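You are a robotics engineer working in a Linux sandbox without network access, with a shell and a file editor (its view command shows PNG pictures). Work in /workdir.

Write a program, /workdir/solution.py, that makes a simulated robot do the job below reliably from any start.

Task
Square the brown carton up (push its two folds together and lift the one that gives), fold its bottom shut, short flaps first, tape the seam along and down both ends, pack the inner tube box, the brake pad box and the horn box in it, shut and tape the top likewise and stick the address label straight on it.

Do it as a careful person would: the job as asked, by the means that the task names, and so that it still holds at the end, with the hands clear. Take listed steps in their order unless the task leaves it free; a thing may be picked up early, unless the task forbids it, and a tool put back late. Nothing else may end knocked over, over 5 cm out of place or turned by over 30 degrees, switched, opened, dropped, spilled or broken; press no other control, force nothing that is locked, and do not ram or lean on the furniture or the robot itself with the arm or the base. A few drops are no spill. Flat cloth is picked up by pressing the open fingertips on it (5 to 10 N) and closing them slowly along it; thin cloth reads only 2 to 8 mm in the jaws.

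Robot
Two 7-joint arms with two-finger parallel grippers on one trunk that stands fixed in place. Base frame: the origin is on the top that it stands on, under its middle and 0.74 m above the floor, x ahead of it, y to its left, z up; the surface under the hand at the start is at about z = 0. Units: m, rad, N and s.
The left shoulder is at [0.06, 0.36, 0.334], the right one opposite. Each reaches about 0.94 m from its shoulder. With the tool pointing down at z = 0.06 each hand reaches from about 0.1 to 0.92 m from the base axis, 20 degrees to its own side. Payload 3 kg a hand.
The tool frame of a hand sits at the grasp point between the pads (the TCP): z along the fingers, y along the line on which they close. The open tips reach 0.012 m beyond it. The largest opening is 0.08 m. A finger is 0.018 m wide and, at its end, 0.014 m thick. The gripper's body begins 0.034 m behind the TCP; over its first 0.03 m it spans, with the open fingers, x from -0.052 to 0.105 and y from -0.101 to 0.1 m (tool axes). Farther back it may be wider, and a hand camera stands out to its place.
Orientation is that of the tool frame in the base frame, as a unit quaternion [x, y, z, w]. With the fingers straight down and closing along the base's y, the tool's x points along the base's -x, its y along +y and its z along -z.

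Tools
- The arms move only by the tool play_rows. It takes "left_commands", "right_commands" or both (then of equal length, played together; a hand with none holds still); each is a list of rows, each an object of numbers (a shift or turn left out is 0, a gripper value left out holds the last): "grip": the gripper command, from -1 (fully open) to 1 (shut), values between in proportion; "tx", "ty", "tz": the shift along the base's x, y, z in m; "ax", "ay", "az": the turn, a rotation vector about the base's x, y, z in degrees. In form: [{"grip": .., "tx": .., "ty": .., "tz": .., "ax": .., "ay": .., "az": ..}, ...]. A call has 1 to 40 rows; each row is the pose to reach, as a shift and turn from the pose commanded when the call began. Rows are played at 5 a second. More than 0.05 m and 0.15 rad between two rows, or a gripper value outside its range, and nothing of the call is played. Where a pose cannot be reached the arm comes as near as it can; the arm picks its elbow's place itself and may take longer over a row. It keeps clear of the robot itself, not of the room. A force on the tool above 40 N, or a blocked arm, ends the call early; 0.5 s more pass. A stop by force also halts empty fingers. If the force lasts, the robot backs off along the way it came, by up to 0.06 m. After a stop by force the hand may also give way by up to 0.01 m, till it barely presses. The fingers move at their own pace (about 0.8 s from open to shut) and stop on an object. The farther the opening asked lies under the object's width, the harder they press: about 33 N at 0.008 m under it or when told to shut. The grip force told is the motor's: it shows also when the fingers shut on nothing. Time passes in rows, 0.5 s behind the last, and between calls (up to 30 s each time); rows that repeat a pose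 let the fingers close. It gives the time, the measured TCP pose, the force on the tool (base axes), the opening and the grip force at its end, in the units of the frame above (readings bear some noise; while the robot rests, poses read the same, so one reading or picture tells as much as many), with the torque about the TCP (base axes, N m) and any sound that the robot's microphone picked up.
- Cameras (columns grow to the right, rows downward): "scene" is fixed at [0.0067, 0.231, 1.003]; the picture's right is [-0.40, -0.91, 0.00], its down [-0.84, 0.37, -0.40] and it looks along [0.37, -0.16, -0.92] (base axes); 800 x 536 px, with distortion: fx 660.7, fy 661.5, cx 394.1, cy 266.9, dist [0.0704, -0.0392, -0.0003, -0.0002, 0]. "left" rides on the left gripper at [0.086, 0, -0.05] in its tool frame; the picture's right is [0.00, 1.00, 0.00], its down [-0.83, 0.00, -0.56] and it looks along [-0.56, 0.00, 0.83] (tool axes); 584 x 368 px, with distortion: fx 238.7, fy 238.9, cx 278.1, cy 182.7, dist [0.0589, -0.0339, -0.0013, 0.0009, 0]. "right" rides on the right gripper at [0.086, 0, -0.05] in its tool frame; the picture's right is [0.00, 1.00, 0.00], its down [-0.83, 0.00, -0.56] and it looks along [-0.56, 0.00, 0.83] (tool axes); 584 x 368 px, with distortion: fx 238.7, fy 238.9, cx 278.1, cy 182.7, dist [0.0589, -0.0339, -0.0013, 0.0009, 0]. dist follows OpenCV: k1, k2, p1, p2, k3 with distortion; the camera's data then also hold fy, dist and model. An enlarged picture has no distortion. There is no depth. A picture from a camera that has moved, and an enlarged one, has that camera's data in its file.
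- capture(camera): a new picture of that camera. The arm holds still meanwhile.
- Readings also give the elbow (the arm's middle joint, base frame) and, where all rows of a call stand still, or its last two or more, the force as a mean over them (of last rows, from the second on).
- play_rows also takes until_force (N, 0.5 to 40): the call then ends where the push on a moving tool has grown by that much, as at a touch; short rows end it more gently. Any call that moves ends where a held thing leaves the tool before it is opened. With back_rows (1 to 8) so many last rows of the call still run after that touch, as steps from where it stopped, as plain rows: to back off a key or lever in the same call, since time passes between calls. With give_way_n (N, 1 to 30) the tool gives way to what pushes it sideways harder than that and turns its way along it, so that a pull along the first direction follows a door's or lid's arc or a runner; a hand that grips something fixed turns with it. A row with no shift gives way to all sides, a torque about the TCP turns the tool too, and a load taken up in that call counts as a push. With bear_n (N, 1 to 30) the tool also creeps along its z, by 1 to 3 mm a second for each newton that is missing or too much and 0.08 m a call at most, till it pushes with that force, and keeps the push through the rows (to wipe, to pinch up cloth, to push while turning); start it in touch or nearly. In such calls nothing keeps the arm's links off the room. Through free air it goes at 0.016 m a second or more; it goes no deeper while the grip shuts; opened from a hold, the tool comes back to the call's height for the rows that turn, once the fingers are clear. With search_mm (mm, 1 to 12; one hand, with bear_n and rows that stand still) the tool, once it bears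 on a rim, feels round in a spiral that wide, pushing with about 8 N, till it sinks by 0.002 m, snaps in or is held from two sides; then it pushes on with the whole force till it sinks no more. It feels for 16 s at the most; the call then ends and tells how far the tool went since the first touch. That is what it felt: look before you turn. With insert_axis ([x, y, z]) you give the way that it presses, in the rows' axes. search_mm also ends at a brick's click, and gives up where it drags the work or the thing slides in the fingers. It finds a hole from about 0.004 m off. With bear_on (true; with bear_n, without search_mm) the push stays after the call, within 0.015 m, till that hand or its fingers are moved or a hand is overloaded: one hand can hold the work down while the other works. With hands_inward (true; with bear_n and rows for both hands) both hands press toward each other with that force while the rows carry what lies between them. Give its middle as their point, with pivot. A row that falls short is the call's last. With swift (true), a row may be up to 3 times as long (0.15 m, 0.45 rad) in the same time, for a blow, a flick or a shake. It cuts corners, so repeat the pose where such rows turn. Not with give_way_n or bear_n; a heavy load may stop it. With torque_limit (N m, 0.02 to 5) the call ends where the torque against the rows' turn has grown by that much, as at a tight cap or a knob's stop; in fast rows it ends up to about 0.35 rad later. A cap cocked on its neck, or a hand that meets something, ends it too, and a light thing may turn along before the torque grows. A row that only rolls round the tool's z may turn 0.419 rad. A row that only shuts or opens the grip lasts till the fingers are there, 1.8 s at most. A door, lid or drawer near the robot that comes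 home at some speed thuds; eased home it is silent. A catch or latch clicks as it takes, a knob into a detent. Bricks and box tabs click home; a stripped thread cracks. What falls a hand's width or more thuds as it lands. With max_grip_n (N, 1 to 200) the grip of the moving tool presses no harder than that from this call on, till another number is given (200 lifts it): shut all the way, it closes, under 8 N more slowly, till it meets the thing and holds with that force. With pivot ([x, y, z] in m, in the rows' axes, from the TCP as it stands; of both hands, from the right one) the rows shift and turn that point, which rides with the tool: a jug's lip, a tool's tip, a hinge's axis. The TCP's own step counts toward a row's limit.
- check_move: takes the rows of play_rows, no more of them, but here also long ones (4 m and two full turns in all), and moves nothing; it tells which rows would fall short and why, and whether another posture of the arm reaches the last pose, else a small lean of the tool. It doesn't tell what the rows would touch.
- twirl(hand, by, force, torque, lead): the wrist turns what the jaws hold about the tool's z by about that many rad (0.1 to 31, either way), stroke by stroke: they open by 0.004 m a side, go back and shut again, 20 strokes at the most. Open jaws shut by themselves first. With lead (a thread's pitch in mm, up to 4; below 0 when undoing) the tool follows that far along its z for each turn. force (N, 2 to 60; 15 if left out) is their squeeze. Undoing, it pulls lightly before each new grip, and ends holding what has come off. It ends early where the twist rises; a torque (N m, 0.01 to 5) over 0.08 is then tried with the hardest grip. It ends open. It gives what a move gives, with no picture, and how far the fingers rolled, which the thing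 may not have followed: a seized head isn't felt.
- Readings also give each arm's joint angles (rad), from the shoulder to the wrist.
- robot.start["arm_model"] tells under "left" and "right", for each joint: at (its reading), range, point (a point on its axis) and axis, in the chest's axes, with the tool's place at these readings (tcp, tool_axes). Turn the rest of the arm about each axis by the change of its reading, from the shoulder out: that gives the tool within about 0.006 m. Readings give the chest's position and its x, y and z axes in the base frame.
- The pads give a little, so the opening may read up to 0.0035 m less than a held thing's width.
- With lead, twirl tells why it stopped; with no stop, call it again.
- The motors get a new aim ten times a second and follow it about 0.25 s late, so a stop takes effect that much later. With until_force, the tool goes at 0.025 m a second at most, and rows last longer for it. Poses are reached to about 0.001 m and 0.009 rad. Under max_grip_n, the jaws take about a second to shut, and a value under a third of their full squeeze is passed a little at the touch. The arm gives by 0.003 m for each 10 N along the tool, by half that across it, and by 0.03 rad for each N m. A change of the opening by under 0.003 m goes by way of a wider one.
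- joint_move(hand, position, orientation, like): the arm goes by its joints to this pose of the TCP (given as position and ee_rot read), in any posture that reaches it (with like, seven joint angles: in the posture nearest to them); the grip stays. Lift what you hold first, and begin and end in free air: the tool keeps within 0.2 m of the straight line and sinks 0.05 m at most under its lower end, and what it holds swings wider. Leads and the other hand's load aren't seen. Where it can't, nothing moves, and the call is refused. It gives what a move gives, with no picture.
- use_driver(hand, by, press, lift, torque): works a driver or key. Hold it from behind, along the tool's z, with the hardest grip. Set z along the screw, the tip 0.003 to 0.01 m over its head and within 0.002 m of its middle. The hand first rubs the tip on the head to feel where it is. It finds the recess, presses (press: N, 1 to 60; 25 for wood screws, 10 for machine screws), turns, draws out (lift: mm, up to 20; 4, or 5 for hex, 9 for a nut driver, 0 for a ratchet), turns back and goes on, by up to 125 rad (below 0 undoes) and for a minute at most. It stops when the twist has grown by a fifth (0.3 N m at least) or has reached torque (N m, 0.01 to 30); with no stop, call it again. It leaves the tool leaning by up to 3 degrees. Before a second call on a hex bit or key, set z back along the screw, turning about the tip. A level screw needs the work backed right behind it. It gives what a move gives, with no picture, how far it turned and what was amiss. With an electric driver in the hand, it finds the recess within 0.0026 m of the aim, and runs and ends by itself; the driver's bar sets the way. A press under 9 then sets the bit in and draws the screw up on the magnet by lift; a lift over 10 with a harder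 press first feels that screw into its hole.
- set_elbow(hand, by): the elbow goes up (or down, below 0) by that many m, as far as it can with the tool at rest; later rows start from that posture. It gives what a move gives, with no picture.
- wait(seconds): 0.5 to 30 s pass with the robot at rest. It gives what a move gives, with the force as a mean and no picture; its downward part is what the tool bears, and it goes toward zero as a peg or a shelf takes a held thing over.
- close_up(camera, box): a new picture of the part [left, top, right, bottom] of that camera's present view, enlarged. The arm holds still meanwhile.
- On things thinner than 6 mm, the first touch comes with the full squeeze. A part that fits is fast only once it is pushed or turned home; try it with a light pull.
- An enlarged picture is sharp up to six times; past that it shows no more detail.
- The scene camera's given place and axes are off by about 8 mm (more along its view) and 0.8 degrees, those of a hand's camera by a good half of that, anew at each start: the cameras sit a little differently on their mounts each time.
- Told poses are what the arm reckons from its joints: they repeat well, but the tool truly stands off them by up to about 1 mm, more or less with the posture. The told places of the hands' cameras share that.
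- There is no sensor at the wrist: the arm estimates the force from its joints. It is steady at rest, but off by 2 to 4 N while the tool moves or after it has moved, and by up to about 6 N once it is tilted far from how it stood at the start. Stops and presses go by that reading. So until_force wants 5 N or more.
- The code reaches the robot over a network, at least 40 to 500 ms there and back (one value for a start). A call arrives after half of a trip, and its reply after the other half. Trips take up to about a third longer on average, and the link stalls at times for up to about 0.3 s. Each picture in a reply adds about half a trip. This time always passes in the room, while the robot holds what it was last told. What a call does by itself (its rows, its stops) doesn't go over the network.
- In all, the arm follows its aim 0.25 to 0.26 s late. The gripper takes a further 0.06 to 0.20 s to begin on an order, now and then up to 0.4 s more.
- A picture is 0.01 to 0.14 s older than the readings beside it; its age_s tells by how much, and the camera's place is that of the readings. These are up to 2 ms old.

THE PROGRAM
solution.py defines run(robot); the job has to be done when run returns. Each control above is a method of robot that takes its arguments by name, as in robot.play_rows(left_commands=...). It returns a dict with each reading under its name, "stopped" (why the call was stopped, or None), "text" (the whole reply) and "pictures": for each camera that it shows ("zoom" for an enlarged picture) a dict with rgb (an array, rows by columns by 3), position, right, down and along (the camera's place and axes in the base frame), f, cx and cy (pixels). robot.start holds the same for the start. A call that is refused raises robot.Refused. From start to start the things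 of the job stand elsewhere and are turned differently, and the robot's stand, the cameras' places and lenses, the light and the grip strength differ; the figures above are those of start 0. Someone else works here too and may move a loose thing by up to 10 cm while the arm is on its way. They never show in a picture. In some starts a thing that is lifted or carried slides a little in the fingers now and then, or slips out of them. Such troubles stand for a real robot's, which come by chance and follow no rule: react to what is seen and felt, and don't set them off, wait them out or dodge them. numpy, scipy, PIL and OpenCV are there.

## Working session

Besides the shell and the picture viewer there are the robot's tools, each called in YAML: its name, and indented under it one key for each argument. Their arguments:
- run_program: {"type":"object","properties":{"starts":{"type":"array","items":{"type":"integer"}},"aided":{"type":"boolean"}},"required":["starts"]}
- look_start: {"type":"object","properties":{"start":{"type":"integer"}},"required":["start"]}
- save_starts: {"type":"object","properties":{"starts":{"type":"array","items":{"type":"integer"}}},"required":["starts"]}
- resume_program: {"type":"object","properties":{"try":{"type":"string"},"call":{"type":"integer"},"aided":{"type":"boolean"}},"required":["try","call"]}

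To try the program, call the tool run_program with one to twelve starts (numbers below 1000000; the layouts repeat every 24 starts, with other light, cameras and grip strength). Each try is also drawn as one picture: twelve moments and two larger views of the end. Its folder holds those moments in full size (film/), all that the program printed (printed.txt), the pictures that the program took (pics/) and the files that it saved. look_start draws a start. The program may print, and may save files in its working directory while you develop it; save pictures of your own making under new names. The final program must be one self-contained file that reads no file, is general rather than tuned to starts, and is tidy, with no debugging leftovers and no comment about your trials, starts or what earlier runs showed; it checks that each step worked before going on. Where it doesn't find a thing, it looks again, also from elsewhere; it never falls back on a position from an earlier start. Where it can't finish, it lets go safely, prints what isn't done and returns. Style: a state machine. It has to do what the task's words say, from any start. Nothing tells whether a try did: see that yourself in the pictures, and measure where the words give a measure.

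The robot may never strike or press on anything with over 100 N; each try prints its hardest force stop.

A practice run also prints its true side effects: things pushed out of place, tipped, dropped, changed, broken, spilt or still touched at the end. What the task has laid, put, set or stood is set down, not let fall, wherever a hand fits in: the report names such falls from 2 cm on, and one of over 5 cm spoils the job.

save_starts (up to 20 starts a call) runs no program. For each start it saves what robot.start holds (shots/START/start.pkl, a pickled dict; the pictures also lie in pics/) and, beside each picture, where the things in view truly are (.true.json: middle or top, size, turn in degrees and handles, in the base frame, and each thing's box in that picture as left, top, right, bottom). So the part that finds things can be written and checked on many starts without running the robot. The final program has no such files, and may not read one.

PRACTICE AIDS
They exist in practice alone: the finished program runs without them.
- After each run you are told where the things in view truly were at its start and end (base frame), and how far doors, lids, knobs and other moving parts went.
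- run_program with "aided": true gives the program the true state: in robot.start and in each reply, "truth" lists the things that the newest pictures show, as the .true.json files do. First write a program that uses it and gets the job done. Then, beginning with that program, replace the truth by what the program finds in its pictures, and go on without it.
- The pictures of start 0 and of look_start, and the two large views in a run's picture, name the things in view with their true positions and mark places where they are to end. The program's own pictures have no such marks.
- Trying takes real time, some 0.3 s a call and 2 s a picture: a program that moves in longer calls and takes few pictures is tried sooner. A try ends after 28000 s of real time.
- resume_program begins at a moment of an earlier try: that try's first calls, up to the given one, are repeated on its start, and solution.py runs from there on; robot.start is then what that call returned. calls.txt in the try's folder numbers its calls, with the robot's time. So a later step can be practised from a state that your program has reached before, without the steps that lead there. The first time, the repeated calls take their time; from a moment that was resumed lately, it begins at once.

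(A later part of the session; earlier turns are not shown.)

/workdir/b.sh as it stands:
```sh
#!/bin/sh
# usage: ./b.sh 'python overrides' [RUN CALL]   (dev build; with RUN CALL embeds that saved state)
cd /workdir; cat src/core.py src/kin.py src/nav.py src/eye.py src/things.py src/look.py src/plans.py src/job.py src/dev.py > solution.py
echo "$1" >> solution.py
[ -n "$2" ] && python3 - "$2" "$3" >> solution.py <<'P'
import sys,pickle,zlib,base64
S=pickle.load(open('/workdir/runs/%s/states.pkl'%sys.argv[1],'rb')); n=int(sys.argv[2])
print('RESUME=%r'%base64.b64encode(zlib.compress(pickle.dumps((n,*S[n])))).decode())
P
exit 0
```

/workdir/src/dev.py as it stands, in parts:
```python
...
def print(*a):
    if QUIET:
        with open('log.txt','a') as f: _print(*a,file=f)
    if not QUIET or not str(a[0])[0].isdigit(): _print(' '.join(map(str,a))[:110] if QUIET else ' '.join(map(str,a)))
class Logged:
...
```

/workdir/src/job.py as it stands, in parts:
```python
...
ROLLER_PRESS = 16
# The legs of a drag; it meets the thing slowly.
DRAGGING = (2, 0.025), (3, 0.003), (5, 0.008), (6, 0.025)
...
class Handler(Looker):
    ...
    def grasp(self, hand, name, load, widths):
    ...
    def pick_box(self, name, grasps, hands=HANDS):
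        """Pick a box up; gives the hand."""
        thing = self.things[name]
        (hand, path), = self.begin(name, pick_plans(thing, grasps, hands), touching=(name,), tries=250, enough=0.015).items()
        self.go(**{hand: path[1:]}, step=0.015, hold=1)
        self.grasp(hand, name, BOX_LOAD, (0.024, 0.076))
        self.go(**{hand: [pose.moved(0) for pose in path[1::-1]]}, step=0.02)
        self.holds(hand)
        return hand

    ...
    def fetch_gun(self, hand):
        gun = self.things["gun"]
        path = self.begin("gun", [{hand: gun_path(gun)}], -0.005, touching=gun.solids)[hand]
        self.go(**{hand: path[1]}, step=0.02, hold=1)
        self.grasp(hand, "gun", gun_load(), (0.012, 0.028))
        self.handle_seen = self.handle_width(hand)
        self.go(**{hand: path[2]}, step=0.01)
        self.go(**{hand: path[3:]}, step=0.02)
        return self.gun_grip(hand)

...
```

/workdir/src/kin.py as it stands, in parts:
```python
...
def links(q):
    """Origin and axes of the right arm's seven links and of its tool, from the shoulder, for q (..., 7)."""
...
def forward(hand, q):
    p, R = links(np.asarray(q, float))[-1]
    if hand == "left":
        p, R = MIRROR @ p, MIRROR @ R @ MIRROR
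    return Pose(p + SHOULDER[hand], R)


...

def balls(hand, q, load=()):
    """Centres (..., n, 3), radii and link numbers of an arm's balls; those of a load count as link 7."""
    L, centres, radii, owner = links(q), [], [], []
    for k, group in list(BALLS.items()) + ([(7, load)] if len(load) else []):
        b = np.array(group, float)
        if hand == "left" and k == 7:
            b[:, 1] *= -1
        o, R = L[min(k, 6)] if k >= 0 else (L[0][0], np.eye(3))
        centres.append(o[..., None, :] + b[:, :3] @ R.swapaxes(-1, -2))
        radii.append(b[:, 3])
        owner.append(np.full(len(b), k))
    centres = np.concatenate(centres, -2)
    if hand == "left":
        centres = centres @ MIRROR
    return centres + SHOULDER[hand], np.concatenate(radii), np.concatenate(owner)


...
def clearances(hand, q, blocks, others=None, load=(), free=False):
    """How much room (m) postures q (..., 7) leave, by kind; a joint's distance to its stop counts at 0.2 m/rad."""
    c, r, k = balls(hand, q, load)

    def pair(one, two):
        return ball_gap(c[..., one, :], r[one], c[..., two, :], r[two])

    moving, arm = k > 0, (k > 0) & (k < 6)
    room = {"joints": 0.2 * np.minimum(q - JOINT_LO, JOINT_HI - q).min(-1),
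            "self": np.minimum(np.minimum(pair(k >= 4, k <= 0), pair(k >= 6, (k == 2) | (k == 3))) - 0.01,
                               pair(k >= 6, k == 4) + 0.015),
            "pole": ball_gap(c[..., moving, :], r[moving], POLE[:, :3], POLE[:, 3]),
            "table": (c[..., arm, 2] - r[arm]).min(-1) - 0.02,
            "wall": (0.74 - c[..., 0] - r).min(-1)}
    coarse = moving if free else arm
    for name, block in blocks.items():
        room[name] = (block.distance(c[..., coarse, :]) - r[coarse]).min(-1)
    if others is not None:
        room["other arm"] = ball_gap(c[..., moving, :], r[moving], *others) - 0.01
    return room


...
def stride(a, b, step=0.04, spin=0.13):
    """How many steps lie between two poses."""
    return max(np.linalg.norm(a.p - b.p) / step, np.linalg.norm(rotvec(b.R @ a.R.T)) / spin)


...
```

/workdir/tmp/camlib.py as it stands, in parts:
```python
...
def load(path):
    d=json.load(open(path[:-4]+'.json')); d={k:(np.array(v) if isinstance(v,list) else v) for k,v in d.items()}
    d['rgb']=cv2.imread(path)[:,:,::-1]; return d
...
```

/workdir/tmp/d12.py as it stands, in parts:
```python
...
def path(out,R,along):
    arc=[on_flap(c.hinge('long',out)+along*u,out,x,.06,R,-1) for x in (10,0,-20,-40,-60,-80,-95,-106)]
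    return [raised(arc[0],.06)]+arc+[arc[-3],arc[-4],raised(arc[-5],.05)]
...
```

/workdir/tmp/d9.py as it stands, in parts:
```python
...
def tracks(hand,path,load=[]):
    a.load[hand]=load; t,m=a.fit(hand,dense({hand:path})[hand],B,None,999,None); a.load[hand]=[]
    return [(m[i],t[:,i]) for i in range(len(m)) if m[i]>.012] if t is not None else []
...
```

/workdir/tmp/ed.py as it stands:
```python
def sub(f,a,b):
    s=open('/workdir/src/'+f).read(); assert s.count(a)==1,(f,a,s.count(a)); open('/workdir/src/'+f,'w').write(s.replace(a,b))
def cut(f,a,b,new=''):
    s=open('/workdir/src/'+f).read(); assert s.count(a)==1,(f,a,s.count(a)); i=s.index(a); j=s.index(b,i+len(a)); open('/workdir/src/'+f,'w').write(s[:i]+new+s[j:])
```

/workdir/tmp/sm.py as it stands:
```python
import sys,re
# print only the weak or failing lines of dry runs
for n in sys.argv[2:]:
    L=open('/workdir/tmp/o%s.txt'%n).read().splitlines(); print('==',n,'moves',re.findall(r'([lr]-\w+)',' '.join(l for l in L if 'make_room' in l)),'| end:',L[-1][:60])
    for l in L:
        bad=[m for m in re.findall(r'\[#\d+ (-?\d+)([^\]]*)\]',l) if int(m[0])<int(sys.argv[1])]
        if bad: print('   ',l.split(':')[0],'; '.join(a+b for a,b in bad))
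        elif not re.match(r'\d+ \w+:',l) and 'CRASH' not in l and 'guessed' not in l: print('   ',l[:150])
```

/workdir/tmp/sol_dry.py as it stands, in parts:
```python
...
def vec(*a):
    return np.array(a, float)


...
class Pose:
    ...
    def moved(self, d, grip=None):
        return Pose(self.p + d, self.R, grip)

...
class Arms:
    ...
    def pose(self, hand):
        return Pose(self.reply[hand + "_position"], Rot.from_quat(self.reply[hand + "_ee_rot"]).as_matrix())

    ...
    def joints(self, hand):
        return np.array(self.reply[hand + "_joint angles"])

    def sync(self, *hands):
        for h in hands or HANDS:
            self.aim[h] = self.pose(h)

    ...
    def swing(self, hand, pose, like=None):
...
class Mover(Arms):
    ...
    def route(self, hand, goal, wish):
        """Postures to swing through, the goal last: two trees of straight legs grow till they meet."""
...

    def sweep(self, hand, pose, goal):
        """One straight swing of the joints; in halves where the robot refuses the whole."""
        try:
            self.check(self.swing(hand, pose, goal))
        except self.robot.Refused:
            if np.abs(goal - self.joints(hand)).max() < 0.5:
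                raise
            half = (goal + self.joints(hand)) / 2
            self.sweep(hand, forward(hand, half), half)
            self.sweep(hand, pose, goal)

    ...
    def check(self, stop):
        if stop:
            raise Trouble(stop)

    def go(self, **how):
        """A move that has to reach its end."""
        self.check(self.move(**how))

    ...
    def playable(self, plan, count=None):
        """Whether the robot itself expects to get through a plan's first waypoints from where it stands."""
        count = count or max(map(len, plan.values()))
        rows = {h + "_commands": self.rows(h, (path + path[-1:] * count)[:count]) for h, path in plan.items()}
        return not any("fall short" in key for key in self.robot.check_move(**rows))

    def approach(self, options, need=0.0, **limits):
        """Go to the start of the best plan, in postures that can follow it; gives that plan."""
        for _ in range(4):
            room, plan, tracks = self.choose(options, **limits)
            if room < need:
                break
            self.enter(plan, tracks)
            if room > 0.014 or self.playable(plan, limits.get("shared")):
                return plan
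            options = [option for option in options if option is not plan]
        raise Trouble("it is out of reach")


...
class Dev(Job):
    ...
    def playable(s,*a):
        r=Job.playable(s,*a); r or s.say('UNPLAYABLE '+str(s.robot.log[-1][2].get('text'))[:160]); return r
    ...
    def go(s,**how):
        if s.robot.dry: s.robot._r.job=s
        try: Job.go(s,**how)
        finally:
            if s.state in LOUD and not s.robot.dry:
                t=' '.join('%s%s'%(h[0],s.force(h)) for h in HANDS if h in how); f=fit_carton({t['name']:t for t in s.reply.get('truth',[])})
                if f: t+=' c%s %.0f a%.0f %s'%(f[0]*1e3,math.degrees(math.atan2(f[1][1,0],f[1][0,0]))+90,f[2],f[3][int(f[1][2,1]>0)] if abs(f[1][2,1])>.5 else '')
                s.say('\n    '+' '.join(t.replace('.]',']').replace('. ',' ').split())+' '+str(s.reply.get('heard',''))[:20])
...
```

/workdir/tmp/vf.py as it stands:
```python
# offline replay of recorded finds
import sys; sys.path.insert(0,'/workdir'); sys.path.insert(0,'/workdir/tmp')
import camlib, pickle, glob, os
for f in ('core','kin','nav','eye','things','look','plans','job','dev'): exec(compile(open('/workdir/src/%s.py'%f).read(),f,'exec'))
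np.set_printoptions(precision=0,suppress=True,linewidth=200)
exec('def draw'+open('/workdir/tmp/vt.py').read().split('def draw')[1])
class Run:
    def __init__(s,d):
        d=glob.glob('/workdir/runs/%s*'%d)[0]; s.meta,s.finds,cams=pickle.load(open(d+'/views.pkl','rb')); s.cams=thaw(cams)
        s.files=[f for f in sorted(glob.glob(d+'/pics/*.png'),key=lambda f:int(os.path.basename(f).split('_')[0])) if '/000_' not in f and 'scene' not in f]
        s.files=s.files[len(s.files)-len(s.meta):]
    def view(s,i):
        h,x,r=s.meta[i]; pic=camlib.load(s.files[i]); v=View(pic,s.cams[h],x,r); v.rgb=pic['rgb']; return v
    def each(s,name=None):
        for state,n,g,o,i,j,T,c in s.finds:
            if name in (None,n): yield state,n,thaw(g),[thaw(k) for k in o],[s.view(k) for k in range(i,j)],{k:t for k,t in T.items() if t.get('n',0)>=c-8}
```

```bash
cd /workdir/tmp; cat > q14.py <<'E'
from vf import *
A=[]
for d in sorted(glob.glob('/workdir/runs/060*')+glob.glob('/workdir/runs/058*')):
    L=[e for e in pickle.load(open(d+'/log.pkl','rb')) if e[0]!='refused']
    for i,e in enumerate(L):
        if e[0]=='joint_move' and not e[2]['stopped']:
            h=e[1]['hand']; q1=np.array(e[1]['like']); q=np.array(e[2][h+'_joint angles'])
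            A.append([*links(q1)[3][0],*links(q)[3][0],np.abs(q1-q).max(),*q1,*q])
A=np.array(A); np.save('jm.npy',A)
from PIL import Image,ImageDraw
im=Image.new('RGB',(1000,500),'white'); D=ImageDraw.Draw(im)
for k,(i,j) in enumerate(((0,1),(0,2))):
    P=lambda a:(250+500*k+a[i]*700,(250 if j==1 else 350)-a[j]*700)
    D.line([P([0,-1,-1]),P([0,1,1])],'gray'); D.line([P([-.2,-1,-1]),P([-.2,1,1])],'gray'); D.line([P([-.35,0,0]),P([.35,0,0])],'gray')
    for a in A:
        x,y=P(a[:3]); D.ellipse([x-1,y-1,x+1,y+1],'green')
    for a in A[A[:,6]>.13]:
        D.line([P(a[:3]),P(a[3:6])],'orange'); x,y=P(a[:3]); D.ellipse([x-2,y-2,x+2,y+2],'red')
im.save('m.png')
E
python3 q14.py
```

```text
(no output)
```

View /workdir/tmp/m.png

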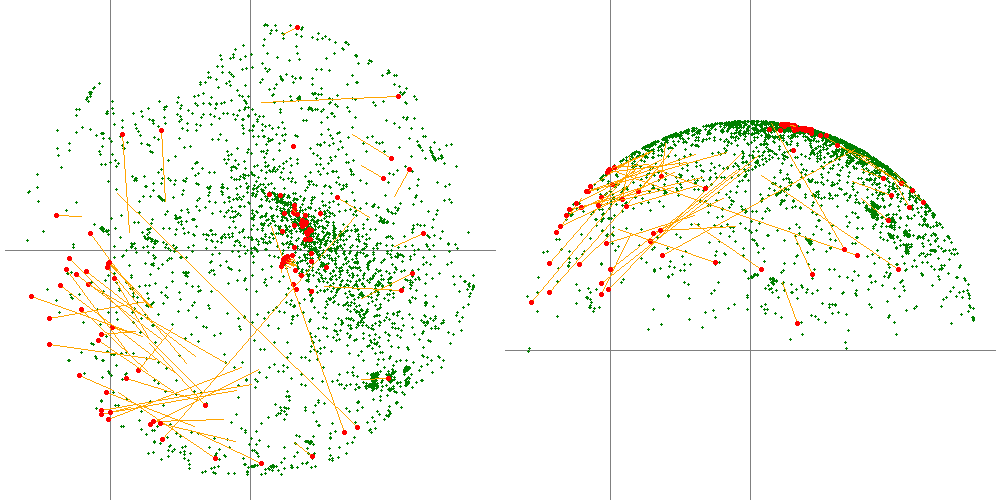

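```bash
cd /workdir/tmp; cat > p63.py <<'E'
from ed import *
sub('kin.py','''            "table": (c[..., arm, 2]''','''            "behind": np.linalg.norm(links(q)[3][0][..., :2] - BEHIND[:2], axis=-1) - BEHIND[2],
            "table": (c[..., arm, 2]''')
sub('kin.py','''

def balls(hand, q, load=()):''','''
# The circle (x, y, radius), from the right shoulder, in which the robot does not put that elbow.
BEHIND = vec(-0.36, 0.17, 0.235)


def balls(hand, q, load=()):''')
cut('nav.py','    def sweep(self, hand, pose, goal):','            except self.robot.Refused:\n                self.sync(hand)','''    def stands(self, hand, q):
        """Whether the arm is in this posture; the robot may take another one for the same pose."""
        return np.linalg.norm(balls(hand, q)[0] - balls(hand, self.joints(hand))[0], axis=1).max() < 0.035

    def sweep(self, hand, pose, goal):
        """One straight swing of the joints, in halves where the robot refuses the whole; gives whether it got there."""
        try:
            self.check(self.swing(hand, pose, goal))
            return self.stands(hand, goal)
        except self.robot.Refused:
            if np.abs(goal - self.joints(hand)).max() < 0.5:
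                raise
            half = (goal + self.joints(hand)) / 2
            return self.sweep(hand, forward(hand, half), half) and self.sweep(hand, pose, goal)

    def travel(self, hand, pose, goal):
        """Swing through free air to a pose, in the posture goal."""
        if np.abs(goal - self.joints(hand)).max() < 0.25 and np.linalg.norm(pose.p - self.aim[hand].p) < 0.03:
            return self.go(**{hand: pose.moved(0)})
        for wish in (0.028, 0.04, 0.05, 0.025):
            chain = self.route(hand, goal, wish)
            try:
                if chain:
                    all(self.sweep(hand, pose if q is chain[-1] else forward(hand, q), q) for q in chain)
                    if stride(self.aim[hand], pose) < 0.01:
                        return
                    continue
''')
sub('nav.py','''            if room > 0.014 or self.playable(''','''            sure = room > 0.014 and all(self.stands(h, track[0]) for h, track in tracks.items())
            if sure or self.playable(''')
sub('job.py','''        self.go(**{hand: path[1:]}, step=0.015, hold=1)
        self.grasp(''','''        self.go(**{hand: path[1:]}, step=0.015, hold=1, until_force=TOUCH)
        self.grasp(''')
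sub('job.py','''        self.go(**{hand: path[1]}, step=0.02, hold=1)
        self.grasp(''','''        self.go(**{hand: path[1]}, step=0.02, hold=1, until_force=TOUCH)
        self.grasp(''')
sub('job.py','''# The legs of a drag;''','''# The push at which open fingers stop on their way down round a thing.
TOUCH = 15
# The legs of a drag;''')
E
python3 p63.py; cd ..; sed -n '/def travel/,/def check/p' src/nav.py; ./b.sh ''; cp solution.py tmp/sol_dry.py; time SOL=/workdir/tmp/sol_dry.py tmp/all.sh 5 11 21 23;  python3 tmp/sm.py 7 5 11 21 23; grep put_back tmp/o{5,11,21,23}.txt | cut -c1-200
```

```text
    def travel(self, hand, pose, goal):
        """Swing through free air to a pose, in the posture goal."""
        if np.abs(goal - self.joints(hand)).max() < 0.25 and np.linalg.norm(pose.p - self.aim[hand].p) < 0.03:
            return self.go(**{hand: pose.moved(0)})
        for wish in (0.028, 0.04, 0.05, 0.025):
            chain = self.route(hand, goal, wish)
            try:
                if chain:
                    all(self.sweep(hand, pose if q is chain[-1] else forward(hand, q), q) for q in chain)
                    if stride(self.aim[hand], pose) < 0.01:
                        return
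                    continue
            except self.robot.Refused:
                self.sync(hand)
            if other(hand) not in self.busy and not self.parked(other(hand)):
                self.busy.add(hand)
                try:
                    self.park(other(hand))
                finally:
                    self.busy.discard(hand)
            else:
                self.move(**{hand: self.aim[hand].moved(0.03 * Z)})
        raise Trouble("the %s arm finds no way" % hand)

    def check(self, stop):
== 5 moves ['l-inne', 'r-brak', 'l-gun', 'r-gun', 'r-brak'] | end: 576 finish:
== 11 moves ['l-inne', 'l-gun', 'r-gun'] | end: 545 finish:
    99 invert 4 apart 202 arms 192 |l joints 17@1/24 |r leaflet 4@20/24
    208 lay_down 6 apart 202 arms 153 |l joints 12@22/24 |r leaflet 6@3/24
    388 fold_long 4 |l pole 4@2/19
== 21 moves ['l-horn', 'r-brak'] | end: 460 finish:
== 23 moves ['l-brak', 'l-horn', 'l-gun', 'r-gun'] | end: 504 finish:
tmp/o5.txt:537 put_back: [#3 9 apart 215 arms 155 |l joints 9@0/9 |r joints 10@0/9] [#0 15 |l other arm 41@3/9 at gun roll 5] l-gun put[ 20. -23.]
tmp/o5.txt:571 put_back:
tmp/o11.txt:510 put_back: [#36 15] [#0 15 |l other arm 55@3/9 at gun roll 5] l-gun put[ 20. -18.]
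tmp/o11.txt:541 put_back:
tmp/o21.txt:458 put_back:
tmp/o23.txt:475 put_back: [#3 7 apart 215 arms 155 |l joints 7@10/11 |r joints 8@0/11] [#0 15 |r behind 20@8/9 at gun roll 5] r-gun put[ 25. -16.]
tmp/o23.txt:500 put_back:
real	5m50.156s
user	9m48.910s
sys	0m2.975s
```

```bash
cd /workdir; sed -i 's/    if not QUIET or not str(a\[0\])\[0\].isdigit(): _print/    if not QUIET or str(a[0])[0].isalpha(): _print/; s/\[:110\] if QUIET/[:80] if QUIET/' src/dev.py; ./b.sh 'QUIET=True'
```

```text
(no output)
```

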